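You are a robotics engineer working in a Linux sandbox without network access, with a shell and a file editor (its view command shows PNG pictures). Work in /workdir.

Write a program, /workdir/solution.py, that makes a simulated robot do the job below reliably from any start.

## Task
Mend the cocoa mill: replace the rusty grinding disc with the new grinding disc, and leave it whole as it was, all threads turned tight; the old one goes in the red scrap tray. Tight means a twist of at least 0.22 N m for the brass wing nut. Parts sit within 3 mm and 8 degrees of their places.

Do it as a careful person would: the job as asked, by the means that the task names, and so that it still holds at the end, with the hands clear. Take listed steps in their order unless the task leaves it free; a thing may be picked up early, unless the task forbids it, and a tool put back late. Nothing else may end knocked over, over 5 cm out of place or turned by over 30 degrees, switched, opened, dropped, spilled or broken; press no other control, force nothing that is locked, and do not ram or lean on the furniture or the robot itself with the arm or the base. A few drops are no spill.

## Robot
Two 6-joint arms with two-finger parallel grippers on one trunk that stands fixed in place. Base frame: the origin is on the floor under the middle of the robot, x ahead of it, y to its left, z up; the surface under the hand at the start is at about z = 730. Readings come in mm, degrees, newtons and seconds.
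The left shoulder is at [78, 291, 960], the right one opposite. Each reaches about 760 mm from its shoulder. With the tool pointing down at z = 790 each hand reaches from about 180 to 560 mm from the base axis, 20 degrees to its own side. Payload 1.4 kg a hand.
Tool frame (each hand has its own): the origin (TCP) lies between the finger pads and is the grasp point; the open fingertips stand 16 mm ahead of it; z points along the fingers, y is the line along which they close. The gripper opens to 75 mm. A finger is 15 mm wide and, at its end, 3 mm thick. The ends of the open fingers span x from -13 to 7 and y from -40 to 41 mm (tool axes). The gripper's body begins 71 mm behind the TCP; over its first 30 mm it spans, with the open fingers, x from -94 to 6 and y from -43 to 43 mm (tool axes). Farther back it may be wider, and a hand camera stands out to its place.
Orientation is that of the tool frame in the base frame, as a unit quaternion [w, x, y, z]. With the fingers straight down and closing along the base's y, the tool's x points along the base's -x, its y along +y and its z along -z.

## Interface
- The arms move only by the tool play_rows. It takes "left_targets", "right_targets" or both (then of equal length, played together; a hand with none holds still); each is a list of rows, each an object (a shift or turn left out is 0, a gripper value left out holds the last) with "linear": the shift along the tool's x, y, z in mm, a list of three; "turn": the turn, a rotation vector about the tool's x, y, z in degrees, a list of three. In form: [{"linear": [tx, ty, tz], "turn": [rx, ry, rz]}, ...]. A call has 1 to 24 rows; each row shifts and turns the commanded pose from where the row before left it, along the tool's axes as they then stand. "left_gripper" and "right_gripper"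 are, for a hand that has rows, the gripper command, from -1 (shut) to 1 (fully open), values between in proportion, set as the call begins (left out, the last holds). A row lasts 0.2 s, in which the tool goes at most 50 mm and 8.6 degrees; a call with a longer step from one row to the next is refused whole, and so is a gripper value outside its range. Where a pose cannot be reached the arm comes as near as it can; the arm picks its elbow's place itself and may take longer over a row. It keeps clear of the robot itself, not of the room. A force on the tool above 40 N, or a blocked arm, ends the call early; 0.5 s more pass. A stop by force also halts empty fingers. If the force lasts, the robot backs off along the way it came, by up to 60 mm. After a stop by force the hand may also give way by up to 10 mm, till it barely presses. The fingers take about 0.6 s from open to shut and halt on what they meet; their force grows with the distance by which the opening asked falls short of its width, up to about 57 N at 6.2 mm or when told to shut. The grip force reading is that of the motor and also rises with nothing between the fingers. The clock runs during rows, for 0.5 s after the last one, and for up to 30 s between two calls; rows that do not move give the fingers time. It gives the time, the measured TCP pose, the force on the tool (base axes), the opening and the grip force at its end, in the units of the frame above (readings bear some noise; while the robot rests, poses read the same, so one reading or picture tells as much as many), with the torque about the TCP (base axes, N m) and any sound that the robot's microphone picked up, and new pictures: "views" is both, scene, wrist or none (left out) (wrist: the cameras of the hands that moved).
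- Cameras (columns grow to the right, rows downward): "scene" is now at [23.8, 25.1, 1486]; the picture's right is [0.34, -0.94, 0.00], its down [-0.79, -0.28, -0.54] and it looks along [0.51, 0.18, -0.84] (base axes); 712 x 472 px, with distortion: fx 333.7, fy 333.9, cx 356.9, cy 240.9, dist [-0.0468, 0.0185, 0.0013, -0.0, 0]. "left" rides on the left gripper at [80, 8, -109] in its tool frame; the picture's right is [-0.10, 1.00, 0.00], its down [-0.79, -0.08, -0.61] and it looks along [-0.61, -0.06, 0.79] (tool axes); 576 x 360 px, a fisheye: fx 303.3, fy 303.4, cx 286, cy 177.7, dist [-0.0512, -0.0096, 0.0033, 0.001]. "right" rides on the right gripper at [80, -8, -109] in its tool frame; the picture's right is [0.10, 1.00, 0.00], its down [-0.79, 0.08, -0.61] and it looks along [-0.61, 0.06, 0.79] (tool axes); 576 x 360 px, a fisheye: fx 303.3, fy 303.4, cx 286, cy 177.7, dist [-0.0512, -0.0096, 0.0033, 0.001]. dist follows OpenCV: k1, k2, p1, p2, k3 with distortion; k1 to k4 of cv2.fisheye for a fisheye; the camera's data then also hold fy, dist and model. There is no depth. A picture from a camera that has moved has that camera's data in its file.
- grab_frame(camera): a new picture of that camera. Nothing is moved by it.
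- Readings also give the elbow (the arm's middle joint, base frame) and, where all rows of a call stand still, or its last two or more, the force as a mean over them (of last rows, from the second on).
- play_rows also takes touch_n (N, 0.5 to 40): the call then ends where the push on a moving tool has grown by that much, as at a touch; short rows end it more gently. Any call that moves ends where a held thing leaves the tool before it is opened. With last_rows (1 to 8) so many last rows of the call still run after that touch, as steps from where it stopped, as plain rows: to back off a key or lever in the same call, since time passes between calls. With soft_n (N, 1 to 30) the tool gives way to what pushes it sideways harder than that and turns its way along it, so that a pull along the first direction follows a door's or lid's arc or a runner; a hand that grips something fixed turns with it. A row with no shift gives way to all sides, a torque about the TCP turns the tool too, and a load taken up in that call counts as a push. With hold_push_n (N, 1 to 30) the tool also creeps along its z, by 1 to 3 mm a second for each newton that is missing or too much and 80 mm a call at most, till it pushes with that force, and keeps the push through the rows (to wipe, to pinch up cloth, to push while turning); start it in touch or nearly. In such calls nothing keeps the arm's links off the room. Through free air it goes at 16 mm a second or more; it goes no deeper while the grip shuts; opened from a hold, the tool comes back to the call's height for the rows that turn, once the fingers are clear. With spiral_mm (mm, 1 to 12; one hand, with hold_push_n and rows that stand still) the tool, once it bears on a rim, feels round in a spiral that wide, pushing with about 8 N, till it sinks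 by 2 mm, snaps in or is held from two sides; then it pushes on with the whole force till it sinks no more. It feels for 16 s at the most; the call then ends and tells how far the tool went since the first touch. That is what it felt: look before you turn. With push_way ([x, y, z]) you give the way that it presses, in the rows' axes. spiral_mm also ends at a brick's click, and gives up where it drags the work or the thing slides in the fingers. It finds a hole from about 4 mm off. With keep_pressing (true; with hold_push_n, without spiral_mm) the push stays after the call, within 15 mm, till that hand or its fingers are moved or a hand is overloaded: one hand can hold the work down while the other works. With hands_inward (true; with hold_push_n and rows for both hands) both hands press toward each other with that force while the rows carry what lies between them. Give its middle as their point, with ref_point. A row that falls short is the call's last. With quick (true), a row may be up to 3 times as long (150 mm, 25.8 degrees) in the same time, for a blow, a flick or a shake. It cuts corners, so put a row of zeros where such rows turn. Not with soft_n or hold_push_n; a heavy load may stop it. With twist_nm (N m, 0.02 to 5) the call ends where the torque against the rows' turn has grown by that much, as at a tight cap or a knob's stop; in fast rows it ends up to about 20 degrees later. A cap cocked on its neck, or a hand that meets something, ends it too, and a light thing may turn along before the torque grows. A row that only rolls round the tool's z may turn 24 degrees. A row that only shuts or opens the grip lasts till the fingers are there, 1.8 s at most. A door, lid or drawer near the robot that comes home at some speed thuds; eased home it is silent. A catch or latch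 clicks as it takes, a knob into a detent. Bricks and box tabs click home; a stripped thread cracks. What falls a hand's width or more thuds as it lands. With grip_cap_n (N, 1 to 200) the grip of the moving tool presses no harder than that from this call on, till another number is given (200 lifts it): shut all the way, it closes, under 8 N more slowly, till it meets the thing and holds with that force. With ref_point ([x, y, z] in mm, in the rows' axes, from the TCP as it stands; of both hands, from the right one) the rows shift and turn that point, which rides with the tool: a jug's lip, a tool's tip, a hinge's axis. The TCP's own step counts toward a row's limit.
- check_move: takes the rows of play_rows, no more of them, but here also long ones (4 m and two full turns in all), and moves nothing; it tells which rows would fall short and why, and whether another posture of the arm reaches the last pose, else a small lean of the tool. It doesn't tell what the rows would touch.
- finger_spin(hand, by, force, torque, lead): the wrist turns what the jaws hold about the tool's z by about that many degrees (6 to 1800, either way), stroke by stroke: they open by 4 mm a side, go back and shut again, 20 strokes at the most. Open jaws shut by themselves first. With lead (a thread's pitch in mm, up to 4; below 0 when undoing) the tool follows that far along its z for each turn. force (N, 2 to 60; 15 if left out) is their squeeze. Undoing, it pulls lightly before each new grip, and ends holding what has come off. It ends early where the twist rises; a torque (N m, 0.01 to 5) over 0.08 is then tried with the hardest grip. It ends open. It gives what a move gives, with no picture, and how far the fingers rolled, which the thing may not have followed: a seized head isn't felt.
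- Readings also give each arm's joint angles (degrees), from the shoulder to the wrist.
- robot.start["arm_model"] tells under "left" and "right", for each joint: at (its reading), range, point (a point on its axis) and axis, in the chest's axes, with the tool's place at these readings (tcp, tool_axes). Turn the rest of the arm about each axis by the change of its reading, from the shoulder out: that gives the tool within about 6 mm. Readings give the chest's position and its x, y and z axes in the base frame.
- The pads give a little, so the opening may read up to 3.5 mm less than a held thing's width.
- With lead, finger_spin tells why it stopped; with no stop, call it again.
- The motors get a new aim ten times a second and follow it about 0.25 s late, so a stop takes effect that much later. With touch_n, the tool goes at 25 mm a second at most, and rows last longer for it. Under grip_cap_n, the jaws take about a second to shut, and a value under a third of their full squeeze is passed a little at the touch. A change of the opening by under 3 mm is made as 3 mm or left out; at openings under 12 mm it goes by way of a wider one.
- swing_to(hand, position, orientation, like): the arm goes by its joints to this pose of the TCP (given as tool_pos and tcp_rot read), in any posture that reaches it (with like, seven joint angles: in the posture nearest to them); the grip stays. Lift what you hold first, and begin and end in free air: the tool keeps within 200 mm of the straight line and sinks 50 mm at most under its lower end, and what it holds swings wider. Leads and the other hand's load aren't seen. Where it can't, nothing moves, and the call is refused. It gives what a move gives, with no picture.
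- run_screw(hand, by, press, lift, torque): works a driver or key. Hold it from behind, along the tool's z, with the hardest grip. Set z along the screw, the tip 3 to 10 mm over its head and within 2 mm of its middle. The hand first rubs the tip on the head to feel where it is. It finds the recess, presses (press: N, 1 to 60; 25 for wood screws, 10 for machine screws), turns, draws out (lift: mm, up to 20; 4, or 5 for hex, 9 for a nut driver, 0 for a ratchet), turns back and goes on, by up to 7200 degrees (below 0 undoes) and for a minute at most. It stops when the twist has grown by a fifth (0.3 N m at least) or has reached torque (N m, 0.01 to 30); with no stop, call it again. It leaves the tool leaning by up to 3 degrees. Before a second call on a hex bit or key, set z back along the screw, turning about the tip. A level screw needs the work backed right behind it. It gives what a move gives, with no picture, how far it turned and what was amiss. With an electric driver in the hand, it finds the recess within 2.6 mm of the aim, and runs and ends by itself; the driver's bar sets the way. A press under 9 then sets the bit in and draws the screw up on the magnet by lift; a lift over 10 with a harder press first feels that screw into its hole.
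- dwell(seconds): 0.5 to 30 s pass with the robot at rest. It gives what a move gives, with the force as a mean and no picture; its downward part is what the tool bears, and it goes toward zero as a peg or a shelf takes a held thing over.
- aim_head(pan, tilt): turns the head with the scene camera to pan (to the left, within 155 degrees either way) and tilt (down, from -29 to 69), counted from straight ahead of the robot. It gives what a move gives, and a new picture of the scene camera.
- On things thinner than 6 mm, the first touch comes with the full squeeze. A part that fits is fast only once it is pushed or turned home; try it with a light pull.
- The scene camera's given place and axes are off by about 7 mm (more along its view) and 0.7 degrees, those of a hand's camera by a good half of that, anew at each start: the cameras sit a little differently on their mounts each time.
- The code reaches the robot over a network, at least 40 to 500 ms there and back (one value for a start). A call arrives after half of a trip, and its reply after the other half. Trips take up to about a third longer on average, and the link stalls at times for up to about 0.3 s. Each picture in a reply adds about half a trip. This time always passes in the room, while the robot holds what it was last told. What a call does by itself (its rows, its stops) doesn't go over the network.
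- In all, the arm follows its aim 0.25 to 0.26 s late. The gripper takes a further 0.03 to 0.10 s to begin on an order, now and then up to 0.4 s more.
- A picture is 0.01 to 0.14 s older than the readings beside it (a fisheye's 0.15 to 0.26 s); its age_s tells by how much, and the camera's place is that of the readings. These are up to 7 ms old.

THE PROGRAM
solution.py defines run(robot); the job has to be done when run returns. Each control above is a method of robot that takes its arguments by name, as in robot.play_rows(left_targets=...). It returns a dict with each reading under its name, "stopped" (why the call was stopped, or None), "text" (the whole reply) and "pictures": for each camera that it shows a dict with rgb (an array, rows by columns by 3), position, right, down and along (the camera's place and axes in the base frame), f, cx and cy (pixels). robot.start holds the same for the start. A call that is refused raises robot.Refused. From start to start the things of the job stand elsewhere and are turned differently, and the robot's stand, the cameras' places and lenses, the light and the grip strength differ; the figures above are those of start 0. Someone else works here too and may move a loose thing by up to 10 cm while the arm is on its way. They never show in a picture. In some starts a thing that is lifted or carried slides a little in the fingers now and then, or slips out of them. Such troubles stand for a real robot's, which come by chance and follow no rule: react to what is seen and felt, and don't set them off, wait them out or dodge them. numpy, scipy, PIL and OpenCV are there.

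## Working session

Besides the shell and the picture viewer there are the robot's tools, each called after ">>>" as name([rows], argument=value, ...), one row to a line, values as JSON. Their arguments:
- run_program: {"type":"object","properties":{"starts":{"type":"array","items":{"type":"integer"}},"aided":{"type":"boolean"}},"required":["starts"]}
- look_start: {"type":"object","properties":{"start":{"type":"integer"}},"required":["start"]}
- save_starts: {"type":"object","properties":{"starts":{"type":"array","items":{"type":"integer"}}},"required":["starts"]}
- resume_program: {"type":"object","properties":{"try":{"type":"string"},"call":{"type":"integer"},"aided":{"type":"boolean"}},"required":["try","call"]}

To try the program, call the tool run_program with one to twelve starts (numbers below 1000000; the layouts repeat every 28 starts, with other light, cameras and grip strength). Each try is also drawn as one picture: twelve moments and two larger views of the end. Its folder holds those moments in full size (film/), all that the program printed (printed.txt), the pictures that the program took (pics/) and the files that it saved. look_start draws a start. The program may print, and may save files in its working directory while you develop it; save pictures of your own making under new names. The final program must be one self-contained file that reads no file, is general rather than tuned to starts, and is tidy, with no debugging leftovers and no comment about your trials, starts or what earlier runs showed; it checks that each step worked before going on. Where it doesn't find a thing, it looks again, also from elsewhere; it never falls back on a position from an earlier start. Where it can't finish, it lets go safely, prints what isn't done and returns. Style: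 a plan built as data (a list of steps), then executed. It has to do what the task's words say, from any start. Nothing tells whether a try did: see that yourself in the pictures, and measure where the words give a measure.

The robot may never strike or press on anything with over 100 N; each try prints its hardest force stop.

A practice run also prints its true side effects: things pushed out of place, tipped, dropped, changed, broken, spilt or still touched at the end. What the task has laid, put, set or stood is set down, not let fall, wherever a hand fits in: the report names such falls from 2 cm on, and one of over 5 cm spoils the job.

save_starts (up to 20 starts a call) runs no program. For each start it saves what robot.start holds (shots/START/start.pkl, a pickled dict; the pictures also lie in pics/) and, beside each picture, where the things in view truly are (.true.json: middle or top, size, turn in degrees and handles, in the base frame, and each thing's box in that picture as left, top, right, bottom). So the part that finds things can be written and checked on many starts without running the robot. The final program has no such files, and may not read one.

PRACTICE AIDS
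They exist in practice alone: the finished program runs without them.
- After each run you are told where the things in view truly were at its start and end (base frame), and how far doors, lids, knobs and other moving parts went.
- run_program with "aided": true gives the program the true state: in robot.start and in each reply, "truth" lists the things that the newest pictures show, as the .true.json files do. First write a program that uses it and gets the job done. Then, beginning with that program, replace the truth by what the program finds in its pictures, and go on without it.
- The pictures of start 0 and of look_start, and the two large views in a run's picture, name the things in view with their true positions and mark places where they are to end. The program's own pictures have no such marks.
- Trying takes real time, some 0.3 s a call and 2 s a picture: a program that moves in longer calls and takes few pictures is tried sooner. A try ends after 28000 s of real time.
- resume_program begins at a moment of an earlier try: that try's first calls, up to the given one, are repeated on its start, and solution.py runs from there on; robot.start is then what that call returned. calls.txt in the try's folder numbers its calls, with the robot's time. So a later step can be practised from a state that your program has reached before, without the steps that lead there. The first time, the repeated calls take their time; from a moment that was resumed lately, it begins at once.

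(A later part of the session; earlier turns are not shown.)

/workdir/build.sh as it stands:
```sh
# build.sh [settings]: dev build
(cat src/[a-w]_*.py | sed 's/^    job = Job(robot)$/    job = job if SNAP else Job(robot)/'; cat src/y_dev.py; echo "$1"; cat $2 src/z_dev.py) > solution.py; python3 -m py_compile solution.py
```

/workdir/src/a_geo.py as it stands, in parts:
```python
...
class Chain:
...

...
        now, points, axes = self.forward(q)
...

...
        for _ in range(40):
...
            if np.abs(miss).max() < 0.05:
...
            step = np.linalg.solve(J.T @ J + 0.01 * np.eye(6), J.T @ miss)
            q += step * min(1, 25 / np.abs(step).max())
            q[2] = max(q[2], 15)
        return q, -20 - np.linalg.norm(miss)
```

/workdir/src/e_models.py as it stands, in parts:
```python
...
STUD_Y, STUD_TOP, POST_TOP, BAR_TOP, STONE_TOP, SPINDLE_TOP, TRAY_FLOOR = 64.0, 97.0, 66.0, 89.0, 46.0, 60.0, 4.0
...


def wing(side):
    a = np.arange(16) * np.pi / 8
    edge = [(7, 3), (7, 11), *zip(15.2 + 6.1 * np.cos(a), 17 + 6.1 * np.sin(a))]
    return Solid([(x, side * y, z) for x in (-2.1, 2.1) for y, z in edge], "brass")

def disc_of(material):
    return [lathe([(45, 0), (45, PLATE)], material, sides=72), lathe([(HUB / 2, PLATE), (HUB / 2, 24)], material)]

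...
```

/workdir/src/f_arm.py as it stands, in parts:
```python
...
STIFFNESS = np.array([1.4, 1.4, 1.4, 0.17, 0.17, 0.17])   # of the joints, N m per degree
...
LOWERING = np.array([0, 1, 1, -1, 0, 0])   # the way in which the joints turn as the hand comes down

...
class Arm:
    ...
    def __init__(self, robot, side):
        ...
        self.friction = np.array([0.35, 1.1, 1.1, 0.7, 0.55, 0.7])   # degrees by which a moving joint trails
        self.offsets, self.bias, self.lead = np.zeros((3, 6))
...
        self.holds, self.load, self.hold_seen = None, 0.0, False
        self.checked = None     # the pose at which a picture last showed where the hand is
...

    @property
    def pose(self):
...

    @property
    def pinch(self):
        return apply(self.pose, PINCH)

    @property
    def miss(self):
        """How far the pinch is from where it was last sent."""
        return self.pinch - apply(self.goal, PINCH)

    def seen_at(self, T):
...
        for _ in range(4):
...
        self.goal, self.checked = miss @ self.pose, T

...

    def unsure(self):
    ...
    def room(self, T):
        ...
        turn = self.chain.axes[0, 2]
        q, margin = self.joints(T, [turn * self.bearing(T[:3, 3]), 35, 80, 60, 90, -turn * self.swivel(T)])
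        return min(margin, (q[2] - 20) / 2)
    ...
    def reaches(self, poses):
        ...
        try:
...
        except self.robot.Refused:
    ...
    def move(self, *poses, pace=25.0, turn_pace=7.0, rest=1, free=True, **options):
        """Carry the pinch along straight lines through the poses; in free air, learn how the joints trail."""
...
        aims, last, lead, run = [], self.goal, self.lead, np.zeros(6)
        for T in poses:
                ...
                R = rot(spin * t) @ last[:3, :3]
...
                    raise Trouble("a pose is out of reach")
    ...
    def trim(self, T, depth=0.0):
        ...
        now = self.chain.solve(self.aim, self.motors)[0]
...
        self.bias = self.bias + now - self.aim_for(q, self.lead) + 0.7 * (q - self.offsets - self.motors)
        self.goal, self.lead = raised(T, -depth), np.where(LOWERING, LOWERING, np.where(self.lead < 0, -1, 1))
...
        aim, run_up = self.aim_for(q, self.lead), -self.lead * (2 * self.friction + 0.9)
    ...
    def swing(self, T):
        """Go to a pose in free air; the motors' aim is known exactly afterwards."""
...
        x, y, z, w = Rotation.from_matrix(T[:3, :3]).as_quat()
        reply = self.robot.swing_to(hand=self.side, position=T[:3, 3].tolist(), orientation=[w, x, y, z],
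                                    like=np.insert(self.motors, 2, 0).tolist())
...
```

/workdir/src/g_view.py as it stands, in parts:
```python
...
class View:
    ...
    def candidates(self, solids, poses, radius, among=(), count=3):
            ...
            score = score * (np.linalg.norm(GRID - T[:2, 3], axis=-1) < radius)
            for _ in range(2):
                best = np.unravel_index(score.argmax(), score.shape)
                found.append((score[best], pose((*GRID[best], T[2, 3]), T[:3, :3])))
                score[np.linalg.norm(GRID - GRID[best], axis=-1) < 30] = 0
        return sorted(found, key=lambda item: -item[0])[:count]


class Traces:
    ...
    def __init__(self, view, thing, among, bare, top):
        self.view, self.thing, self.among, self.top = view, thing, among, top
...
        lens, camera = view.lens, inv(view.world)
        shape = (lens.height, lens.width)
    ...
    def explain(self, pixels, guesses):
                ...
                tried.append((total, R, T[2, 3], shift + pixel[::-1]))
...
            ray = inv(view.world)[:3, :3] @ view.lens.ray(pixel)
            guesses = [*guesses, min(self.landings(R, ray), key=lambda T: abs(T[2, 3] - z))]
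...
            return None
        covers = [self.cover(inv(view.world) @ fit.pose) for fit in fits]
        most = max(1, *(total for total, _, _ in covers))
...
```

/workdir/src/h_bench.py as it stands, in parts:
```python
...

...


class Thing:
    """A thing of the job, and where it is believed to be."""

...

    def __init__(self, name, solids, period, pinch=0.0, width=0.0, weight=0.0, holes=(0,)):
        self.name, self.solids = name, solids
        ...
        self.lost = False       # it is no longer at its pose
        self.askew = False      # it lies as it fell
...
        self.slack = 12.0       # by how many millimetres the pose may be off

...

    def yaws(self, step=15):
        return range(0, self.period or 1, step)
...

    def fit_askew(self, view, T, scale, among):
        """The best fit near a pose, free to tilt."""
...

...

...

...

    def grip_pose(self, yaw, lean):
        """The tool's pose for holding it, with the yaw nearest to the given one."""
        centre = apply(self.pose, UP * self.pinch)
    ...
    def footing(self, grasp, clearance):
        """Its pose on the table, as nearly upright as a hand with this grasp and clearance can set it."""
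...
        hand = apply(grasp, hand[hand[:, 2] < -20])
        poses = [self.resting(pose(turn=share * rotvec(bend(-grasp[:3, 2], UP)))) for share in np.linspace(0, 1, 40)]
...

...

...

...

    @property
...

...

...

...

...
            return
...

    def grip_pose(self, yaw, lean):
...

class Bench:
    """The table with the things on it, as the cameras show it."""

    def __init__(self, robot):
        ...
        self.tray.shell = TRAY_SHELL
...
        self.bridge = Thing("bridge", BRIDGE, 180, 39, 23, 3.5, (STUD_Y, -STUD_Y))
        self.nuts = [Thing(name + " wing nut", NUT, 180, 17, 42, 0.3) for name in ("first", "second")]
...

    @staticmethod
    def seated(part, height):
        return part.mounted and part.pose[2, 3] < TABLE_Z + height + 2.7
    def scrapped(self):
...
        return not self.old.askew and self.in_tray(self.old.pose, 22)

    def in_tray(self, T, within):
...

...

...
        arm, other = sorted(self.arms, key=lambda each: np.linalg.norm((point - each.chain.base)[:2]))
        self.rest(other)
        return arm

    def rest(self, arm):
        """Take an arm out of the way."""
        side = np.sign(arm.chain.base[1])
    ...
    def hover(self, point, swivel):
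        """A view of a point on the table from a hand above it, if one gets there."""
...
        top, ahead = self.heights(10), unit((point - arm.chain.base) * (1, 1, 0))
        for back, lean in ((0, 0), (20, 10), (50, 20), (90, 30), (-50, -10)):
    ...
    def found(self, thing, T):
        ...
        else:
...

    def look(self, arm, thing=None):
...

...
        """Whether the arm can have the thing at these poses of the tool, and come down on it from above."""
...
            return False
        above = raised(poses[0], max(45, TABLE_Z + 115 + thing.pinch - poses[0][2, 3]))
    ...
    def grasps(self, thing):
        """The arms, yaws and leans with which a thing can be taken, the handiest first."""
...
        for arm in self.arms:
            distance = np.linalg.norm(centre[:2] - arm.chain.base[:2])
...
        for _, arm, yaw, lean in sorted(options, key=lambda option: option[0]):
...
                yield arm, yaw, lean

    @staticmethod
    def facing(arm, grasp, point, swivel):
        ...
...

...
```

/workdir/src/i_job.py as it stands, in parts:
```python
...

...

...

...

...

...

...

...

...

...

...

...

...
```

```bash
cd /workdir && cat > tmp/e7.py <<'EOF'
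import sys; sys.path.insert(0,'/workdir')
from sub import sub,cut
cut('a_geo.py',"    def solve(self, T, q=None):",None,'''    def gap(self, T, q):
        """What the tool lacks of a pose at these joint angles, and how each joint moves the tool."""
        now, points, axes = self.forward(q)
        return (np.r_[T[:3, 3] - now[:3, 3], 3 * rotvec(T[:3, :3] @ now[:3, :3].T)],
                np.vstack([np.radians(np.cross(axes, now[:3, 3] - points).T), 3 * axes.T]))

    def solve(self, T, q, offsets=0.0):
        """Joint angles for a pose, from a guess, and how many degrees they stay within their limits."""
        q = np.array(q, float)
        for _ in range(40):
            miss, J = self.gap(T, q)
            if np.abs(miss).max() < 0.05:
                return q, np.minimum(q - offsets - self.limits[:, 0], self.limits[:, 1] - q + offsets).min()
            step = np.linalg.solve(J.T @ J + 0.01 * np.eye(6), J.T @ miss)
            q += step * min(1, 25 / np.abs(step).max())
            q[2] = max(q[2], 15)
        return q, -20 - np.linalg.norm(miss)
''')
sub('f_arm.py',
("LOWERING = ","SPREAD = np.array([1.2, 1.2, 1.2, 3, 3, 3, 10, 10, 5])   # by how much the joints and the shoulder's place may be off\nLOWERING = "),
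("        self.offsets, self.bias, self.lead = np.zeros((3, 6))\n","        self.offsets, self.bias, self.lead = np.zeros((3, 6))\n        self.shift = np.zeros(3)    # of the robot's frame against that of the things\n"),
("        return self.chain.forward(self.motors + self.offsets)[0]\n","        return pose(self.shift) @ self.chain.forward(self.motors + self.offsets)[0]\n"),
('''        """Take T for the tool's true pose."""
        miss = self.goal @ inv(self.pose)
        self.offsets = self.chain.solve(T, self.motors + self.offsets)[0] - self.motors
        self.goal, self.checked = miss @ self.pose, T
''','''        """Take T for the tool's true pose, and the least errors that explain it for the true ones."""
        miss, errors = self.goal @ inv(self.pose), np.r_[self.offsets, self.shift]
        for _ in range(4):
            gap, J = self.chain.gap(pose(-errors[6:]) @ T, self.motors + errors[:6])
            J = np.hstack([J, np.eye(6, 3)])
            errors = SPREAD * (np.linalg.pinv(J * SPREAD) @ (gap + J @ errors))
        self.offsets, self.shift = errors[:6], errors[6:]
        self.goal, self.checked = miss @ self.pose, T

    def joints(self, T, guess=None):
        """The true joint angles for a pose, and how many degrees they stay within their limits."""
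        guess = self.motors + self.offsets if guess is None else guess
        return self.chain.solve(pose(-self.shift) @ T, guess, self.offsets)
'''),
("q, margin = self.chain.solve(T, [turn","q, margin = self.joints(T, [turn"),
('''            return "short" not in self.robot.check_move(**self.rows(poses))["text"]''',
 '''            return "short" not in self.robot.check_move(**self.rows([pose(-self.shift) @ T for T in poses]))["text"]'''),
('''        q = self.chain.solve(self.goal, self.motors + self.offsets)[0]
        aims, last''','''        q, room = self.joints(self.goal)
        aims, last'''),
("ahead, margin = self.chain.solve(pose(a + (b - a) * t - R @ PINCH, R), q)\n                if margin < -8:",
 "ahead, margin = self.joints(pose(a + (b - a) * t - R @ PINCH, R), q)\n                if margin < min(-8, room - 5):"),
('''        q = self.chain.solve(self.goal, self.motors + self.offsets)[0]
        self.bias''','''        q = self.joints(self.goal)[0]
        self.bias'''),
('''        q = self.chain.solve(T, q)[0]
        down = self.chain.solve(raised(T, -1), q)[0] - q''','''        q = self.joints(T, q)[0]
        down = self.joints(raised(T, -1), q)[0] - q'''),
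('''        x, y, z, w = Rotation.from_matrix(T[:3, :3]).as_quat()
        reply''','''        T = pose(-self.shift) @ T
        x, y, z, w = Rotation.from_matrix(T[:3, :3]).as_quat()
        reply'''))
cut('h_bench.py',"def hand_points(opening):","class Thing:",'''def hand_points(opening, margin=0):
    """Points of the fingers, and of the gripper's body, camera and wrist grown by a margin, in the tool's frame."""
    blocks = [((-94, 7), (-47, 47), (-105, -60)), ((45, 100), (-25, 25), (-130, -92)), ((-40, 40), (-40, 40), (-230, -120))]
    points = [solid.edges[::2, :3] for solid in fingers(opening)]
    for block in blocks:
        axes = [np.linspace(low - margin, high + margin, int((high - low) / 12) + 2) for low, high in block]
        points.append(np.stack(np.meshgrid(*axes), -1).reshape(-1, 3))
    return np.vstack(points)


''')
cut('h_bench.py',"    def yaws(self, step=15):","    def fit_askew(",'''    @property
    def opening(self):
        """How wide the fingers are opened to go round it."""
        return self.width + 22

    def yaws(self, step=15):
        return range(0, self.period or 1, step)

    def attitudes(self):
        """The ways in which it may lie after a fall."""
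        return [rot((0, 0, yaw)) @ rot((pitch, 0, 0)) @ rot((0, roll, 0))
                for pitch, roll in self.TILTS for yaw in range(0, 360, 12)]

    def plausible(self, view, fits):
        """Those of the fits that nothing else in the view speaks against."""
        return fits

''')
sub('h_bench.py',
('''    """A thing of the job, and where it is believed to be."""

''','''    """A thing of the job, and where it is believed to be."""

    TILTS = list(itertools.product((0, -20, 20), (0, 45, 90, 125, 180)))

'''),
("        self.askew = False      # it lies as it fell\n","        self.askew = False      # it lies as it fell\n        self.upturned = False   # it is a disc that fell on its hub\n"),
('''    def grip_pose(self, yaw, lean):
''','''    def grips(self, bearing):
        """The yaws and leans with which a hand from this bearing might take it, each after its cost."""
        yaws = heading(self.pose) + np.array([0, 180]) if self.period else bearing + np.arange(-90, 91, 30)
        for yaw, lean in itertools.product(yaws, (10, 17, 24, 32, 40, 0, -12) + (-20, -28, -34) * self.askew):
            awkward = max(0, slant(-self.grip_pose(yaw, lean)[:3, 2] @ self.pose[:3, :3]) - 58)
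            yield abs(lean - 10) + abs(wrap(yaw - bearing)) / 6 + 3 * awkward, yaw, lean

    def grasp(self, T):
        """The tool's pose in the thing's frame, once the fingers have shut at T."""
        return inv(self.pose) @ T

    def lie(self, T):
        """Take T for the pose in which it lies after a fall."""
        self.pose = T

    def grip_pose(self, yaw, lean):
'''),
("        hand = hand_points(self.width + 22)\n","        hand = hand_points(self.opening)\n"),
('''class Bench:
''','''class Disc(Thing):
    """A grinding disc. It is taken by its hub or, when it has fallen on that, from the side by its rim."""

    TILTS = [(0, roll) for roll in (0, 12, 25, 40, 60, 155, 168, 180)]

    def __init__(self, name, material):
        super().__init__(name, disc_of(material), 0, 18, HUB, 4.0)

    @property
    def opening(self):
        return 36 if self.upturned else super().opening

    def plausible(self, view, fits):
        """The underside is told by the dark hole in its middle."""
        def shows_hole(fit):
            pixels = view.lens.project(apply(fit.pose, np.vstack([ring(3, 1.5, sides=6), ring(15, 1.5, sides=18)])))
            light = view.photo.sample(view.photo.features, pixels[None])[0, :, 0]
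            return fit.score > 0.45 and np.median(light[:6]) < np.percentile(light[6:], 25) - 0.5

        upturned = [fit for fit in fits if (inv(view.world) @ fit.pose)[2, 2] < 0]
        return list(filter(shows_hole, upturned)) or [fit for fit in fits if fit not in upturned]

    def lie(self, T):
        self.pose, self.upturned = T, T[2, 2] < 0
        self.width = PLATE if self.upturned else HUB

    def grips(self, bearing):
        if not self.upturned:
            yield from super().grips(bearing)
            return
        for swivel, lean in itertools.product(range(-75, 76, 15), (55, -55, 47, -47)):
            across = self.grip_pose(bearing + swivel, lean)[:3, 1]
            yield abs(swivel) / 3 + 150 * (1 - abs(across @ self.pose[:3, 2])), bearing + swivel, lean

    def grip_pose(self, yaw, lean):
        """For the rim the hand is rolled onto its side; the lean's sign tells onto which."""
        if not self.upturned:
            return super().grip_pose(yaw, lean)
        axis, ahead = self.pose[:3, 2], rot((0, 0, yaw))[:, 0]
        point = apply(self.pose, UP * PLATE / 2) - 33 * unit(ahead - axis * (axis @ ahead)) + 4 * UP
        return hand_at(point, yaw, abs(lean)) @ pose(PINCH, (0, 0, 90 * np.sign(lean))) @ pose(-PINCH)

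    def grasp(self, T):
        grasp = super().grasp(T)
        if not self.upturned:
            return grasp
        R = bend(grasp[:3, 1], UP * np.sign(grasp[2, 1])) @ grasp[:3, :3]
        return pose(UP * PLATE / 2 - 37 * R[:, 2] - R @ PINCH, R)


class Bench:
'''),
('''        self.old = Thing("rusty disc", disc_of("rust"), 0, 18, 30, 4.0)
        self.new = Thing("new disc", disc_of("steel"), 0, 18, 30, 4.0)
''','''        self.old, self.new = Disc("rusty disc", "rust"), Disc("new disc", "steel")
'''),
('''        return not self.old.askew and self.in_tray(self.old.pose, 22)
''','''        if self.old.upturned:
            return self.in_tray(self.old.pose, 12)
        return not self.old.askew and self.in_tray(self.old.pose, 22)
'''),
("            thing.pose = T if thing.askew else level(T, TABLE_Z)\n","            thing.lie(T if thing.askew else level(T, TABLE_Z))\n"),
('''    def allows(self, arm, thing, poses, top):
        """Whether the arm can have the thing at these poses of the tool, and come down on it from above."""
        points = hand_points(thing.width + 20)
        if any(self.depth(top, apply(T, points)) > -1 for T in poses):
''','''    def allows(self, arm, thing, poses, top, points):
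        """Whether the arm can have the thing at these poses of the tool, and come down on it from above."""
        if any(self.depth(top, apply(T, points)) > -1 for T in (over(poses[0], 45), *poses)):
'''),
('''        top = self.heights(4, thing)
        for poses in places(arm, thing, grasp):
            if self.allows(arm, thing, [T @ grasp for T in poses], top):
                return poses[0]
        return None
''','''        top, options = self.heights(4, thing), list(places(arm, thing, grasp))
        for margin in (10, 0):
            points = hand_points(thing.opening - 2, margin)
            for poses in options:
                if self.allows(arm, thing, [T @ grasp for T in poses], top, points):
                    return poses[0]
        return None
'''),
("            grasp = inv(thing.pose) @ thing.grip_pose(yaw, lean)\n","            grasp = thing.grasp(thing.grip_pose(yaw, lean))\n"))
cut('h_bench.py',"        centre, options = apply(thing.pose, UP * thing.pinch), []","    @staticmethod\n    def facing",'''        centre, top, options = apply(thing.pose, UP * thing.pinch), self.heights(4, thing), []
        points, bulk = hand_points(thing.opening - 2), hand_points(thing.opening - 2, 10)
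        for arm in self.arms:
            distance = np.linalg.norm(centre[:2] - arm.chain.base[:2])
            for cost, yaw, lean in thing.grips(arm.bearing(centre)):
                cramped = np.clip(self.depth(top, apply(thing.grip_pose(yaw, lean), bulk)) + 1, 0, 10)
                options.append((cost + distance / 12 + 5 * cramped, arm, yaw, lean))
        for _, arm, yaw, lean in sorted(options, key=lambda option: option[0]):
            if self.allows(arm, thing, [thing.grip_pose(yaw, lean)], top, points):
                yield arm, yaw, lean

''')
sub('e_models.py',("\n\n\ndef wing(side):","\nPLATE, HUB = 5.5, 30.0   # a disc's thickness, and the width of its hub\n\n\ndef wing(side):"),
 ("lathe([(45, 0), (45, 5.5)], material, sides=72), lathe([(15, 5.5), (15, 24)], material)]","lathe([(45, 0), (45, PLATE)], material, sides=72), lathe([(HUB / 2, PLATE), (HUB / 2, 24)], material)]"))
sub('g_view.py',("        fits = [thing.fit_askew(view, T, 2, self.among) for T in guesses]\n","        fits = thing.plausible(view, [thing.fit_askew(view, T, 2, self.among) for T in guesses])\n        if not fits:\n            return None\n"),
 ('''        for _, R, z, pixel in sorted(tried, key=lambda item: -item[0])[:16]:
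''','''        tried.sort(key=lambda item: -item[0])
        for _, R, z, pixel in tried[:12] + [item for up in (True, False) for item in [
                item for item in tried[12:] if (item[1][2, 2] > 0) == up][:4]]:
'''))
sub('g_view.py',('''        for _, R, z, pixel in tried[:12] + [item for up in (True, False) for item in [
                item for item in tried[12:] if (item[1][2, 2] > 0) == up][:4]]:
''','''        upright, others = ([item for item in tried if (item[1][2, 2] > 0.1) == up] for up in (True, False))
        for _, R, z, pixel in upright[:9] + others[:12]:
'''),("        self.view, self.thing, self.among, self.top = view, thing, among, top\n","        self.view, self.thing, self.among, self.top = view, thing, among, top\n        self.table = []  #dev\n"))
sub('i_job.py',
("        arm.grip(thing.width + 22, 2)\n","        arm.grip(thing.opening, 2)\n"),
("        arm.move(at(40), at(14), pace=10)\n",'''        if thing.upturned:
            self.settle(arm, lambda: at(34), thing, within=2.5, rounds=3)
            for height in (12, 0, 0):
                arm.move(pose(apply(at(height), PINCH) - arm.pinch) @ arm.goal, pace=4, rest=2, free=False)
                self.look(arm, thing)
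                print('  rim', self.bench.robot.n, (inv(at(0)) @ arm.pose)[:3, 3], arm.force, thing.pose[:3, 3], slant(thing.pose[:3, 2]))  #dev
            return
        arm.move(at(40), at(14), pace=10)
'''),
("thing, inv(arm.pose) @ thing.pose, False\n","thing, inv(thing.grasp(arm.pose)), False\n"),
("        arm.grip(thing.width + 22)\n","        arm.grip(thing.opening)\n"),
("        arm.move(raised(arm.goal, 45), pace=10)\n","        arm.move(over(arm.goal, 45), pace=10)\n"),
("        if slant(place[:3, 2]) > 10 or not arm.hold_seen:","        if slant(place[:3, 2]) > 10 or thing.upturned or not arm.hold_seen:"),
('''    def offer(self, arm, seat, entry):
''','''    def slide(self, disc, point):
        """Press shut fingertips on the middle of an upturned disc and draw it to a point."""
        arm = self.bench.nearest_arm(point)

        def at(height):
            return hand_at(disc.pose[:3, 3] + UP * (height + 9), arm.bearing(point))

        arm.grip(0)
        self.bench.travel(arm, at(45))
        self.look(arm, disc)
        arm.move(at(15), pace=10, rest=2)
        self.settle(arm, lambda: at(10), disc, within=3, rounds=2)
        arm.move(at(-10), pace=3, free=False)
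        way = (point - disc.pose[:3, 3]) * (1, 1, 0)
        arm.move(pose(way + 6 * unit(way)) @ arm.goal, pace=3, free=False)
        arm.move(raised(arm.goal, 50), pace=10, free=False)
        arm.grip(FULL_OPENING)
        disc.pose, disc.lost = pose(way) @ disc.pose, True
        self.bench.hunt(disc)

    def offer(self, arm, seat, entry):
'''),
('''        if self.bench.nuts[number].mounted:
            self.hands.unscrew(self.bench.nuts[number])

    def take_off_bridge(self):
        if self.bench.bridge.mounted:
''','''        nut = self.bench.nuts[number]
        if nut.mounted:
            self.hands.unscrew(nut)
        elif self.bench.in_the_way(nut):
            self.hands.set_aside(self.hands.take(nut, self.bench.free_places))

    def take_off_bridge(self):
        if self.bench.in_the_way(self.bench.bridge):
'''),
('''        if not bench.scrapped():
            arm = hands.take(bench.old, in_tray)
''','''        if bench.scrapped():
            return
        if bench.old.upturned and bench.in_tray(bench.old.pose, 48):
            hands.slide(bench.old, bench.tray.pose[:3, 3])
        else:
            arm = hands.take(bench.old, in_tray)
'''))
sub('h_bench.py',
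('''    def rest(self, arm):
''','''    def in_the_way(self, part):
        """Whether a part lies on the mill, the tray or the new disc."""
        points = apply(part.pose, part.points)
        return any(self.footprint(apply(thing.pose, thing.points))[cells(points)].any()
                   for thing in (self.mill, self.tray, self.new))

    def nearest_arm(self, point):
        """The arm nearest to a point, with the other one taken out of its way."""
        arm, other = sorted(self.arms, key=lambda each: np.linalg.norm((point - each.chain.base)[:2]))
        self.rest(other)
        return arm

    def rest(self, arm):
'''),
('''        arm, other = sorted(self.arms, key=lambda each: np.linalg.norm((point - each.chain.base)[:2]))
        self.rest(other)
        top, ahead''','''        arm = self.nearest_arm(point)
        top, ahead'''))
sub('y_dev.py',("'slack','lost','askew')})\n    for a,d","'slack','lost','askew','upturned','width')})\n    for a,d"))
EOF
python3 tmp/e7.py && sed -i "s/'slack','lost','askew')/'slack','lost','askew','upturned','width')/" hv.py && sh build.sh "" && cat > t29.py <<'EOF'
from hv import *
np.set_printoptions(precision=1,suppress=True,linewidth=170)
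import time
for run,start in ((24,13),(22,5),(19,7),(20,7),(23,8)):
  for n,b,v,p,thing,k,truth in hunts(run,start):
    if run==24 and n>460: break
    t=time.time();tr=b.traces(v,thing);fit=tr.explain(tr.blobs(k['point'],150,2),[thing.pose])
    T=inv(v.world)@fit.pose if fit else np.eye(4);old=k['table'][0]
    print(run,n,thing.name,'%.2f'%(fit.score if fit else 0),apply(T,thing.middle),'tilt %.0f'%slant(T[:3,2]),'| was %.2f %.0f'%(old[1],slant(old[4][:3,2])),'|',[(t['centre'],t['tilt']) for t in sorted(truth,key=lambda t:np.linalg.norm(t['centre']-T[:3,3]))[:1]],'%.0fs'%(time.time()-t))
EOF
python3 t29.py
```

```text
24 378 rusty disc 0.79 [440.9 125.1 751.2] tilt 179 | was 0.62 33 | [([450.0, 115.0, 746.0], 179)] 5s
24 422 rusty disc 0.80 [434.4 113.  751.5] tilt 179 | was 0.62 1 | [([444.0, 103.0, 746.0], 178)] 5s
24 452 rusty disc 0.79 [430.3 104.9 751.6] tilt 179 | was 0.62 1 | [([440.0, 95.0, 746.0], 178)] 6s
22 386 new disc 0.62 [ 546.9 -220.2  748.7] tilt 11 | was 0.62 11 | [([542.0, -222.0, 750.0], 11)] 6s
19 331 first wing nut 0.78 [306.9 -10.8 739.4] tilt 93 | was 0.78 93 | [([314.0, -24.0, 739.0], 90)] 4s
19 366 second wing nut 0.82 [ 296.2 -248.7  740.2] tilt 2 | was 0.82 2 | [([309.0, -260.0, 741.0], 0)] 4s
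19 393 second wing nut 0.72 [ 261.8 -192.5  736.9] tilt 120 | was 0.72 120 | [([271.0, -205.0, 738.0], 120)] 4s
19 425 bridge 0.78 [ 395.  -143.   795.9] tilt 0 | was 0.78 0 | [([405.0, -153.0, 801.0], 0)] 9s
19 456 rusty disc 0.70 [364.9 -84.5 761.6] tilt 8 | was 0.73 173 | [([376.0, -96.0, 763.0], 7)] 7s
20 331 first wing nut 0.82 [311.  -72.4 746.4] tilt 123 | was 0.82 123 | [([322.0, -81.0, 738.0], 120)] 5s
20 334 first wing nut 0.73 [309.7 -71.  741.4] tilt 120 | was 0.73 120 | [([322.0, -81.0, 738.0], 120)] 5s
20 445 first wing nut 0.78 [226.4 -72.9 740.8] tilt 91 | was 0.78 90 | [([233.0, -86.0, 739.0], 90)] 4s
20 448 first wing nut 0.79 [226.1 -72.7 742.7] tilt 93 | was 0.79 93 | [([233.0, -86.0, 739.0], 90)] 4s
20 500 second wing nut 0.00 [-0.1  0.   8.8] tilt 0 | was 0.21 21 | [([233.0, -86.0, 739.0], 90)] 1s
20 508 second wing nut 0.76 [ 312.7 -279.4  736.6] tilt 88 | was 0.76 88 | [([326.0, -292.0, 739.0], 90)] 4s
20 564 second wing nut 0.81 [323.1 -49.  738.8] tilt 1 | was 0.81 1 | [([332.0, -61.0, 741.0], 0)] 5s
20 596 bridge 0.69 [ 353.  -194.7  750.1] tilt 61 | was 0.69 61 | [([370.0, -205.0, 750.0], 60)] 7s
20 656 bridge 0.00 [ 0.1 -0.1 17.2] tilt 0 | was 0.45 22 | [([531.0, -13.0, 741.0], 88)] 8s
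20 664 bridge 0.00 [ 0.1 -0.1 17.2] tilt 0 | was 0.23 79 | [([531.0, -13.0, 741.0], 88)] 8s
20 667 bridge 0.00 [ 0.1 -0.1 17.2] tilt 0 | was 0.41 60 | [([531.0, -13.0, 741.0], 88)] 8s
20 676 bridge 0.67 [530.5  -6.5 740.6] tilt 93 | was 0.67 93 | [([531.0, -13.0, 741.0], 88)] 8s
20 679 bridge 0.00 [ 0.1 -0.1 17.2] tilt 0 | was 0.64 89 | [([531.0, -13.0, 741.0], 88)] 7s
20 682 bridge 0.00 [ 0.1 -0.1 17.2] tilt 0 | was 0.27 81 | [([531.0, -13.0, 741.0], 88)] 6s
20 685 bridge 0.00 [ 0.1 -0.1 17.2] tilt 0 | was 0.30 134 | [([531.0, -13.0, 741.0], 88)] 6s
20 693 bridge 0.00 [ 0.1 -0.1 17.2] tilt 0 | was 0.23 61 | [([531.0, -13.0, 741.0], 88)] 8s
20 696 bridge 0.00 [ 0.1 -0.1 17.2] tilt 0 | was 0.17 92 | [([531.0, -13.0, 741.0], 88)] 7s
20 699 bridge 0.00 [ 0.1 -0.1 17.2] tilt 0 | was 0.23 89 | [([531.0, -13.0, 741.0], 88)] 6s
20 706 bridge 0.00 [ 0.1 -0.1 17.2] tilt 0 | was 0.14 41 | [([531.0, -13.0, 741.0], 88)] 7s
20 710 bridge 0.00 [ 0.1 -0.1 17.2] tilt 0 | was 0.10 15 | [([531.0, -13.0, 741.0], 88)] 6s
20 718 bridge 0.00 [ 0.1 -0.1 17.2] tilt 0 | was 0.45 23 | [([531.0, -13.0, 741.0], 88)] 7s
20 726 bridge 0.00 [ 0.1 -0.1 17.2] tilt 0 | was 0.24 78 | [([531.0, -13.0, 741.0], 88)] 7s
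20 729 bridge 0.50 [527.8  -6.1 755.7] tilt 126 | was 0.17 20 | [([531.0, -13.0, 741.0], 88)] 7s
20 738 bridge 0.64 [531.   -6.4 740.2] tilt 96 | was 0.64 96 | [([531.0, -13.0, 741.0], 88)] 6s
20 741 bridge 0.00 [ 0.1 -0.1 17.2] tilt 0 | was 0.63 88 | [([531.0, -13.0, 741.0], 88)] 6s
20 744 bridge 0.00 [ 0.1 -0.1 17.2] tilt 0 | was 0.24 94 | [([531.0, -13.0, 741.0], 88)] 7s
20 747 bridge 0.00 [ 0.1 -0.1 17.2] tilt 0 | was 0.46 28 | [([531.0, -13.0, 741.0], 88)] 8s
20 755 bridge 0.00 [ 0.1 -0.1 17.2] tilt 0 | was 0.27 38 | [([531.0, -13.0, 741.0], 88)] 8s
20 758 bridge 0.00 [ 0.1 -0.1 17.2] tilt 0 | was 0.20 127 | [([531.0, -13.0, 741.0], 88)] 8s
20 761 bridge 0.00 [ 0.1 -0.1 17.2] tilt 0 | was 0.24 88 | [([531.0, -13.0, 741.0], 88)] 8s
20 768 bridge 0.00 [ 0.1 -0.1 17.2] tilt 0 | was 0.23 29 | [([531.0, -13.0, 741.0], 88)] 8s
20 772 bridge 0.00 [ 0.1 -0.1 17.2] tilt 0 | was 0.11 21 | [([531.0, -13.0, 741.0], 88)] 7s
23 312 bridge 0.68 [ 343.  -183.7  743.9] tilt 100 | was 0.68 100 | [([339.0, -197.0, 741.0], 88)] 6s
23 496 bridge 0.73 [ 498.9 -277.6  751.2] tilt 0 | was 0.73 0 | [([498.0, -284.0, 753.0], 0)] 6s
```

```bash
cd /workdir && cat > src/x10.py <<'EOF'
def after_slip(job):
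    b=job.bench
    for a in b.arms:
        a.aim,a.goal=a.read,a.pose
        side=np.sign(a.chain.base[1]);a.swing(hand_at((260, side * 400, 950), side * 20))
    b.old.lost,b.old.mounted=True,False;b.old.pose=pose((437,83,860))
    job.recover()
PLAN[4:]=[('recover',after_slip),PLAN[4],PLAN[-1]]
EOF
sh res.sh 24 13 345 "VERBOSE=True" src/x10.py
```

```text
024_start13
```

>>> resume_program(try="024_start13", call=374, aided=true)

```text
start 13: the program ran to its end; ended at 1280 s after 190 calls; force stops 0; side effects: none; picture: runs/026_start13/film.png
truly, at the start (base frame, mm): new grinding disc middle [490.0, -177.0, 742.0], turned -56.0 degrees; mill bridge middle [440.0, -39.0, 819.0], turned -90.0 degrees; brass wing nut middle [440.0, 25.0, 830.0], turned -90.0 degrees; brass wing nut middle [440.0, -103.0, 830.0], turned -90.0 degrees; rusty grinding disc middle [440.0, -39.0, 788.0], turned -90.0 degrees; red scrap tray top [440.0, 136.0, 734.0], turned -90.0 degrees; quince paste middle [340.0, -269.0, 739.0], turned 174.0 degrees; red scrap tray middle [440.0, 136.0, 741.0], turned -90.0 degrees; pink gift box left inner wall middle [370.0, -346.0, 731.0], turned to 0.0 degrees (shut 90.0, open 0.0); amaranth bar middle [480.0, -279.0, 739.0], turned -173.0 degrees; pink gift box left wall top middle [370.0, -374.0, 731.0], turned to 0.0 degrees (shut 90.0, open 0.0); pink gift box left front ear middle [292.0, -407.0, 731.0], turned to -0.0 degrees (shut 90.0, open 0.0); pink gift box left outer wall middle [370.0, -402.0, 731.0], turned to -0.0 degrees (shut 90.0, open 0.0); pink gift box left back ear middle [448.0, -407.0, 731.0], turned to 0.0 degrees (shut 90.0, open 0.0); pink gift box front wall middle [291.0,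 -514.0, 731.0], turned to 0.0 degrees (shut 90.0, open 0.0); pink gift box left lid wing middle [530.0, -417.0, 731.0], turned to 0.0 degrees (shut 90.0, open 0.0)
truly, at the end (base frame, mm): new grinding disc middle [490.0, -177.0, 742.0], turned -56.0 degrees; mill bridge middle [341.0, -180.0, 753.0], turned -24.0 degrees; brass wing nut middle [330.0, -23.0, 741.0], turned -118.0 degrees; brass wing nut middle [329.0, -97.0, 741.0], turned -52.0 degrees; rusty grinding disc middle [450.0, 122.0, 746.0], turned 57.0 degrees; red scrap tray top [441.0, 141.0, 734.0], turned -90.0 degrees; red scrap tray middle [441.0, 141.0, 741.0], turned -90.0 degrees; pink gift box left front ear middle [292.0, -407.0, 731.0], turned to -0.0 degrees (shut 90.0, open 0.0); pink gift box left outer wall middle [370.0, -402.0, 731.0], turned to -0.0 degrees (shut 90.0, open 0.0); pink gift box left wall top middle [370.0, -374.0, 731.0], turned to 0.0 degrees (shut 90.0, open 0.0); pink gift box front wall middle [291.0, -514.0, 731.0], turned to 0.0 degrees (shut 90.0, open 0.0); pink gift box left inner wall middle [370.0, -346.0, 731.0], turned to 0.0 degrees (shut 90.0, open 0.0); quince paste middle [340.0, -269.0, 739.0], turned 174.0 degrees; pink gift box middle [370.0, -514.0, 731.0], turned -90.0 degrees; pink gift box left back ear middle [448.0, -407.0, 731.0], turned to 0.0 degrees (shut 90.0, open 0.0); pink gift box back wall middle [449.0, -514.0, 731.0], turned to -0.0 degrees (shut 90.0, open 0.0)
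truly, parts that move: pink gift box left inner wall turns from 90 (shut) to 0 (open) degrees: 0 at the start, 0 to 0 on the way, 0 at the end; pink gift box left wall top turns from 90 (shut) to 0 (open) degrees: 0 at the start, 0 to 0 on the way, 0 at the end; pink gift box left front ear turns from 90 (shut) to 0 (open) degrees: -0 at the start, -0 to -0 on the way, -0 at the end; pink gift box left outer wall turns from 90 (shut) to 0 (open) degrees: -0 at the start, -0 to -0 on the way, -0 at the end; pink gift box left back ear turns from 90 (shut) to 0 (open) degrees: 0 at the start, 0 to 0 on the way, 0 at the end; pink gift box front wall turns from 90 (shut) to 0 (open) degrees: 0 at the start, 0 to 0 on the way, 0 at the end; pink gift box left lid wing turns from 90 (shut) to 0 (open) degrees: 0 at the start, 0 to 0 on the way, 0 at the end; pink gift box right front ear turns from 90 (shut) to 0 (open) degrees: -0 at the start, -0 to -0 on the way, -0 at the end
eeds
    action(*arguments)
    ~~~~~~^^^^^^^^^^^^
  File "solution.py", line 1761, in scrap_old_disc
    raise Trouble("the rusty disc is not in the tray")
<run_path>.Trouble: the rusty disc is not in the tray
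Could not put the rusty disc in the scrap tray: the rusty disc is not in the tray
Traceback (most recent call last):
  File "solution.py", line 1879, in succeeds
    action(*arguments)
    ~~~~~~^^^^^^^^^^^^
  File "solution.py", line 1761, in scrap_old_disc
    raise Trouble("the rusty disc is not in the tray")
<run_path>.Trouble: the rusty disc is not in the tray
Could not put the rusty disc in the scrap tray: the rusty disc is not in the tray
Traceback (most recent call last):
  File "solution.py", line 1879, in succeeds
    action(*arguments)
    ~~~~~~^^^^^^^^^^^^
  File "solution.py", line 1761, in scrap_old_disc
    raise Trouble("the rusty disc is not in the tray")
<run_path>.Trouble: the rusty disc is not in the tray
Could not put the rusty disc in the scrap tray: the rusty disc is not in the tray
Traceback (most recent call last):
  File "solution.py", line 1879, in succeeds
    action(*arguments)
    ~~~~~~^^^^^^^^^^^^
  File "solution.py", line 1761, in scrap_old_disc
    raise Trouble("the rusty disc is not in the tray")
<run_path>.Trouble: the rusty disc is not in the tray
Could not put the rusty disc in the scrap tray: the rusty disc is not in the tray
Traceback (most recent call last):
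  File "solution.py", line 1879, in succeeds
    action(*arguments)
    ~~~~~~^^^^^^^^^^^^
  File "solution.py", line 1761, in scrap_old_disc
    raise Trouble("the rusty disc is not in the tray")
<run_path>.Trouble: the rusty disc is not in the tray
Could not put the rusty disc in the scrap tray: the rusty disc is not in the tray
Traceback (most recent call last):
  File "solution.py", line 1879, in succeeds
    action(*arguments)
    ~~~~~~^^^^^^^^^^^^
  File "solution.py", line 1761, in scrap_old_disc
    raise Trouble("the rusty disc is not in the tray")
<run_path>.Trouble: the rusty disc is not in the tray
Could not put the rusty disc in the scrap tray: the rusty disc is not in the tray
Traceback (most recent call last):
  File "solution.py", line 1879, in succeeds
    action(*arguments)
    ~~~~~~^^^^^^^^^^^^
  File "solution.py", line 1761, in scrap_old_disc
    raise Trouble("the rusty disc is not in the tray")
<run_path>.Trouble: the rusty disc is not in the tray
Not done: put the rusty disc in the scrap tray; draw back and look the work over
```

```bash
cd /workdir && cut -c1-190 runs/026_start13/dev.txt
```

```text
== step 4 recover call 345
  review scrap tray 0.86
  review new disc 0.69
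  review bridge 0.73
  review first wing nut 0.74
  review second wing nut 0.72
  hunt 353 rusty disc [437.  83. 860.] | 1.29 0.79 5322 0.59 [440.7 125.5 760.1] tilt 179 True
== step 5 put the rusty disc in the scrap tray call 353
   settle 358 3.6 [-2.5  2.   2.5] [-0.   0.1  0.8]
   settle 360 1.4 [0.1 1.3 0.4] [ 0.1 -0.   0.5]
  hunt 367 rusty disc [434.6 146.3 761.1] | 1.30 0.80 5340 0.62 [440.2 127.4 762.3] tilt 179 True
Could not put the rusty disc in the scrap tray: the rusty disc is not in the tray
   at call 367
  review scrap tray 0.87
  review new disc 0.69
  review bridge 0.73
  review first wing nut 0.74
  review second wing nut 0.72
   settle 378 3.3 [-2.3  2.1  2.2] [0.3 0.3 0.5]
   settle 380 0.7 [-0.6  0.2  0.1] [ 0.  -0.   0.3]
  hunt 387 rusty disc [434.6 146.3 761.6] | 1.29 0.79 5397 0.62 [440.1 127.9 762.3] tilt 179 True
Could not put the rusty disc in the scrap tray: the rusty disc is not in the tray
   at call 387
  review scrap tray 0.87
  review new disc 0.69
  review bridge 0.73
  review first wing nut 0.74
  review second wing nut 0.72
   settle 398 4.4 [-3.4  2.2  3.3] [0.1 0.3 0.7]
   settle 400 1.5 [ 1.  -1.   0.3] [-0.  -0.2  0.2]
  hunt 407 rusty disc [434.6 146.3 761.4] | 1.29 0.79 5509 0.62 [440.2 128.7 762.5] tilt 179 True
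Could not put the rusty disc in the scrap tray: the rusty disc is not in the tray
   at call 407
  review scrap tray 0.87
  review new disc 0.69
  review bridge 0.73
  review first wing nut 0.74
  review second wing nut 0.72
   settle 418 2.5 [-2.2  0.7  1.3] [-0.1  0.4  0.5]
  hunt 425 rusty disc [434.6 146.3 761.7] | 1.29 0.79 5390 0.61 [440.1 129.4 762.6] tilt 179 True
Could not put the rusty disc in the scrap tray: the rusty disc is not in the tray
   at call 425
  review scrap tray 0.87
  review new disc 0.69
  review bridge 0.73
  review first wing nut 0.74
  review second wing nut 0.72
   settle 436 2.2 [-0.3  1.6  3.5] [0.3 0.3 0.3]
  hunt 443 rusty disc [434.6 146.3 761.8] | 1.29 0.79 5472 0.62 [440.2 130.  762.1] tilt 179 True
Could not put the rusty disc in the scrap tray: the rusty disc is not in the tray
   at call 443
  review scrap tray 0.87
  review new disc 0.69
  review bridge 0.73
  review first wing nut 0.74
  review second wing nut 0.72
   settle 454 2.1 [-0.9  0.8  4. ] [0.  0.1 0.6]
  hunt 461 rusty disc [434.6 146.3 761.7] | 1.29 0.79 5499 0.62 [440.  131.2 762.4] tilt 179 True
Could not put the rusty disc in the scrap tray: the rusty disc is not in the tray
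   at call 461
  review scrap tray 0.87
  review new disc 0.69
  review bridge 0.73
  review first wing nut 0.74
  review second wing nut 0.72
   settle 472 3.1 [-1.4  2.   4.3] [-0.1  0.   0.6]
   settle 474 1.0 [-0.9 -0.2  0.1] [0.2 0.1 0.3]
  hunt 481 rusty disc [434.6 146.3 761.6] | 1.29 0.79 5456 0.61 [440.2 131.7 762.3] tilt 179 True
Could not put the rusty disc in the scrap tray: the rusty disc is not in the tray
   at call 481
  review scrap tray 0.87
  review new disc 0.69
  review bridge 0.73
  review first wing nut 0.74
  review second wing nut 0.72
   settle 492 1.9 [-0.9  1.1  2.9] [-0.   0.1  0.6]
  hunt 499 rusty disc [434.6 146.3 761.7] | 1.28 0.78 5392 0.61 [439.9 132.3 762.4] tilt 179 True
Could not put the rusty disc in the scrap tray: the rusty disc is not in the tray
   at call 499
  review scrap tray 0.87
  review new disc 0.69
  review bridge 0.73
  review first wing nut 0.74
  review second wing nut 0.72
   settle 510 2.3 [-0.6  1.3  4.2] [0.1 0.  0.7]
  hunt 517 rusty disc [434.6 146.3 761.4] | 1.28 0.78 5502 0.62 [440.  133.1 762.2] tilt 180 True
Could not put the rusty disc in the scrap tray: the rusty disc is not in the tray
   at call 517
  review scrap tray 0.87
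  review new disc 0.69
  review bridge 0.73
  review first wing nut 0.74
  review second wing nut 0.72
   settle 528 2.8 [-1.6  1.   4.7] [0.2 0.1 0.7]
  hunt 535 rusty disc [434.6 146.3 761.5] | 1.28 0.78 5566 0.62 [440.  133.6 762.7] tilt 179 True
Could not put the rusty disc in the scrap tray: the rusty disc is not in the tray
   at call 535
Not done: put the rusty disc in the scrap tray; draw back and look the work over
```

```bash
cd /workdir && python3 - <<'EOF'
from lg import *
L=load(26,13)
for e in L:
    if e[1]!='note' and 12<=e[0]-345<=20 and 'left_tool_pos' in e[3]:
        r=e[3];print(e[0],e[1],np.array(r['left_tool_pos']),np.array(r['left_contact_force']),r['left_width'],[(t['centre'],t['tilt']) for t in r.get('truth') or [] if 'rusty' in t['name'] or 'tray' in t['name']][:2])
EOF
```

```text
Traceback (most recent call last):
  File "<stdin>", line 5, in <module>
KeyError: 'centre'
```

```bash
cd /workdir && python3 - <<'EOF'
from lg import *
L=load(26,13)
for e in L:
    if e[1]!='note' and 12<=e[0]-345<=20 and 'left_tool_pos' in e[3]:
        r=e[3];print(e[0],e[1],np.array(r['left_tool_pos']),np.array(r['left_contact_force']),r['left_width'],[(t['centre'],t['tilt']) for t in r.get('truth') or [] if 'centre' in t and ('rusty' in t['name'] or 'tray' in t['name'])][:2])
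EOF
```

```text
357 play_rows [443.5 117.7 785.1] [ 0.4 -0.9  1.7] 0.0 [([450.0, 115.0, 746.0], 179), ([441.0, 141.0, 741.0], 0)]
359 play_rows [445.9 117.  783.3] [0.6 0.  1.8] 0.0 [([450.0, 115.0, 746.0], 179), ([441.0, 141.0, 741.0], 0)]
361 play_rows [444.8 117.1 774.6] [-2.7  0.6  8.7] 0.0 [([450.0, 115.0, 746.0], 179), ([441.0, 141.0, 741.0], 0)]
362 play_rows [446.9 126.3 775.9] [ 4.4 -4.8  3.1] 0.0 [([450.0, 116.0, 746.0], 179), ([441.0, 141.0, 741.0], 0)]
363 play_rows [442.2 139.3 814.9] [ 0.1 -0.7 -3.1] 0.0 [([450.0, 116.0, 746.0], 179), ([441.0, 141.0, 741.0], 0)]
364 play_rows [442.  139.3 815.2] [ 0.4 -0.1 -2.7] 74.4 [([450.0, 116.0, 746.0], 179), ([441.0, 141.0, 741.0], 0)]
```

```bash
cd /workdir && cat > tmp/e8.py <<'EOF'
import sys; sys.path.insert(0,'/workdir')
from sub import sub,cut
cut('i_job.py',"    def slide(self, disc, point):","    def offer(",'''    def slide(self, disc, point):
        """Hook a corner of the shut fingertips into the hole of an upturned disc, and draw it to a point."""
        arm = self.bench.nearest_arm(point)

        def at(height):
            T = hand_at(point, arm.bearing(point), 28)
            return pose(disc.pose[:3, 3] + UP * height - apply(T, FINGERTIP[0])) @ T

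        arm.grip(0)
        self.bench.travel(arm, at(45))
        self.look(arm, disc)
        arm.move(at(12), pace=10, rest=2)
        self.settle(arm, lambda: at(5), disc, within=1.5, rounds=3)
        arm.trim(at(5), 16)
        way = (point - disc.pose[:3, 3]) * (1, 1, 0)
        end = arm.pinch + way + 4 * unit(way)
        for _ in range(4):
            arm.move(pose((end - arm.pinch) * (0.7, 0.7, 0)) @ arm.goal, pace=3, free=False)
        arm.goal = arm.pose
        arm.move(raised(arm.goal, 50), pace=10, free=False)
        arm.grip(FULL_OPENING)
        disc.pose, disc.lost = pose(way) @ disc.pose, True
        self.bench.hunt(disc)

''')
sub('i_job.py',('''        if bench.scrapped():
            return
        if bench.old.upturned and bench.in_tray(bench.old.pose, 48):
            hands.slide(bench.old, bench.tray.pose[:3, 3])
        else:
            arm = hands.take(bench.old, in_tray)
''','''        for _ in range(2):
            if bench.scrapped() and bench.old.upturned and not bench.in_tray(bench.old.pose, 11):
                hands.slide(bench.old, bench.tray.pose[:3, 3])
        if not bench.scrapped():
            arm = hands.take(bench.old, in_tray)
'''))
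sub('h_bench.py',("            return self.in_tray(self.old.pose, 12)\n","            return self.in_tray(self.old.pose, 48)\n"))
EOF
python3 tmp/e8.py; sh res.sh 24 13 345 "" src/x10.py
```

```text
024_start13
```

>>> resume_program(try="024_start13", call=374, aided=true)

```text
start 13: the program ran to its end; ended at 898 s after 34 calls; force stops 0; side effects: none; picture: runs/027_start13/film.png
truly, at the start (base frame, mm): new grinding disc middle [490.0, -177.0, 742.0], turned -56.0 degrees; mill bridge middle [440.0, -39.0, 819.0], turned -90.0 degrees; brass wing nut middle [440.0, 25.0, 830.0], turned -90.0 degrees; brass wing nut middle [440.0, -103.0, 830.0], turned -90.0 degrees; rusty grinding disc middle [440.0, -39.0, 788.0], turned -90.0 degrees; red scrap tray top [440.0, 136.0, 734.0], turned -90.0 degrees; quince paste middle [340.0, -269.0, 739.0], turned 174.0 degrees; red scrap tray middle [440.0, 136.0, 741.0], turned -90.0 degrees; pink gift box left inner wall middle [370.0, -346.0, 731.0], turned to 0.0 degrees (shut 90.0, open 0.0); amaranth bar middle [480.0, -279.0, 739.0], turned -173.0 degrees; pink gift box left wall top middle [370.0, -374.0, 731.0], turned to 0.0 degrees (shut 90.0, open 0.0); pink gift box left front ear middle [292.0, -407.0, 731.0], turned to -0.0 degrees (shut 90.0, open 0.0); pink gift box left outer wall middle [370.0, -402.0, 731.0], turned to -0.0 degrees (shut 90.0, open 0.0); pink gift box left back ear middle [448.0, -407.0, 731.0], turned to 0.0 degrees (shut 90.0, open 0.0); pink gift box front wall middle [291.0, -514.0, 731.0], turned to 0.0 degrees (shut 90.0, open 0.0); pink gift box left lid wing middle [530.0, -417.0, 731.0], turned to 0.0 degrees (shut 90.0, open 0.0)
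truly, at the end (base frame, mm): new grinding disc middle [490.0, -177.0, 742.0], turned -56.0 degrees; mill bridge middle [341.0, -180.0, 753.0], turned -24.0 degrees; brass wing nut middle [330.0, -23.0, 741.0], turned -118.0 degrees; brass wing nut middle [329.0, -97.0, 741.0], turned -52.0 degrees; rusty grinding disc middle [449.0, 135.0, 746.0], turned 63.0 degrees; red scrap tray top [441.0, 141.0, 734.0], turned -90.0 degrees; pink gift box left front ear middle [292.0, -407.0, 731.0], turned to -0.0 degrees (shut 90.0, open 0.0); pink gift box left outer wall middle [370.0, -402.0, 731.0], turned to -0.0 degrees (shut 90.0, open 0.0); pink gift box left wall top middle [370.0, -374.0, 731.0], turned to 0.0 degrees (shut 90.0, open 0.0); pink gift box front wall middle [291.0, -514.0, 731.0], turned to 0.0 degrees (shut 90.0, open 0.0); pink gift box left inner wall middle [370.0, -346.0, 731.0], turned to 0.0 degrees (shut 90.0, open 0.0); quince paste middle [340.0, -269.0, 739.0], turned 174.0 degrees; pink gift box middle [370.0, -514.0, 731.0], turned -90.0 degrees; pink gift box left back ear middle [448.0, -407.0, 731.0], turned to 0.0 degrees (shut 90.0, open 0.0); pink gift box right front ear middle [292.0, -621.0, 731.0], turned to -0.0 degrees (shut 90.0, open 0.0); pink gift box back wall middle [449.0, -514.0, 731.0], turned to -0.0 degrees (shut 90.0, open 0.0)
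truly, parts that move: pink gift box left inner wall turns from 90 (shut) to 0 (open) degrees: 0 at the start, 0 to 0 on the way, 0 at the end; pink gift box left wall top turns from 90 (shut) to 0 (open) degrees: 0 at the start, 0 to 0 on the way, 0 at the end; pink gift box left front ear turns from 90 (shut) to 0 (open) degrees: -0 at the start, -0 to -0 on the way, -0 at the end; pink gift box left outer wall turns from 90 (shut) to 0 (open) degrees: -0 at the start, -0 to -0 on the way, -0 at the end; pink gift box left back ear turns from 90 (shut) to 0 (open) degrees: 0 at the start, 0 to 0 on the way, 0 at the end; pink gift box front wall turns from 90 (shut) to 0 (open) degrees: 0 at the start, 0 to 0 on the way, 0 at the end; pink gift box left lid wing turns from 90 (shut) to 0 (open) degrees: 0 at the start, 0 to 0 on the way, 0 at the end; pink gift box right front ear turns from 90 (shut) to 0 (open) degrees: -0 at the start, -0 to -0 on the way, -0 at the end
The mill is mended.
```

```bash
cd /workdir && grep -v review runs/027_start13/dev.txt | cut -c1-190
```

```text
== step 4 recover call 345
  hunt 353 rusty disc [437.  83. 860.] | 1.28 0.79 5360 0.59 [436.  125.7 758.5] tilt 145 True
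== step 5 put the rusty disc in the scrap tray call 353
  hunt 374 rusty disc [434.6 146.3 760.3] | 1.33 0.84 5700 0.63 [433.9 149.3 760.9] tilt 139 True
== step 6 draw back and look the work over call 374
The mill is mended.
```

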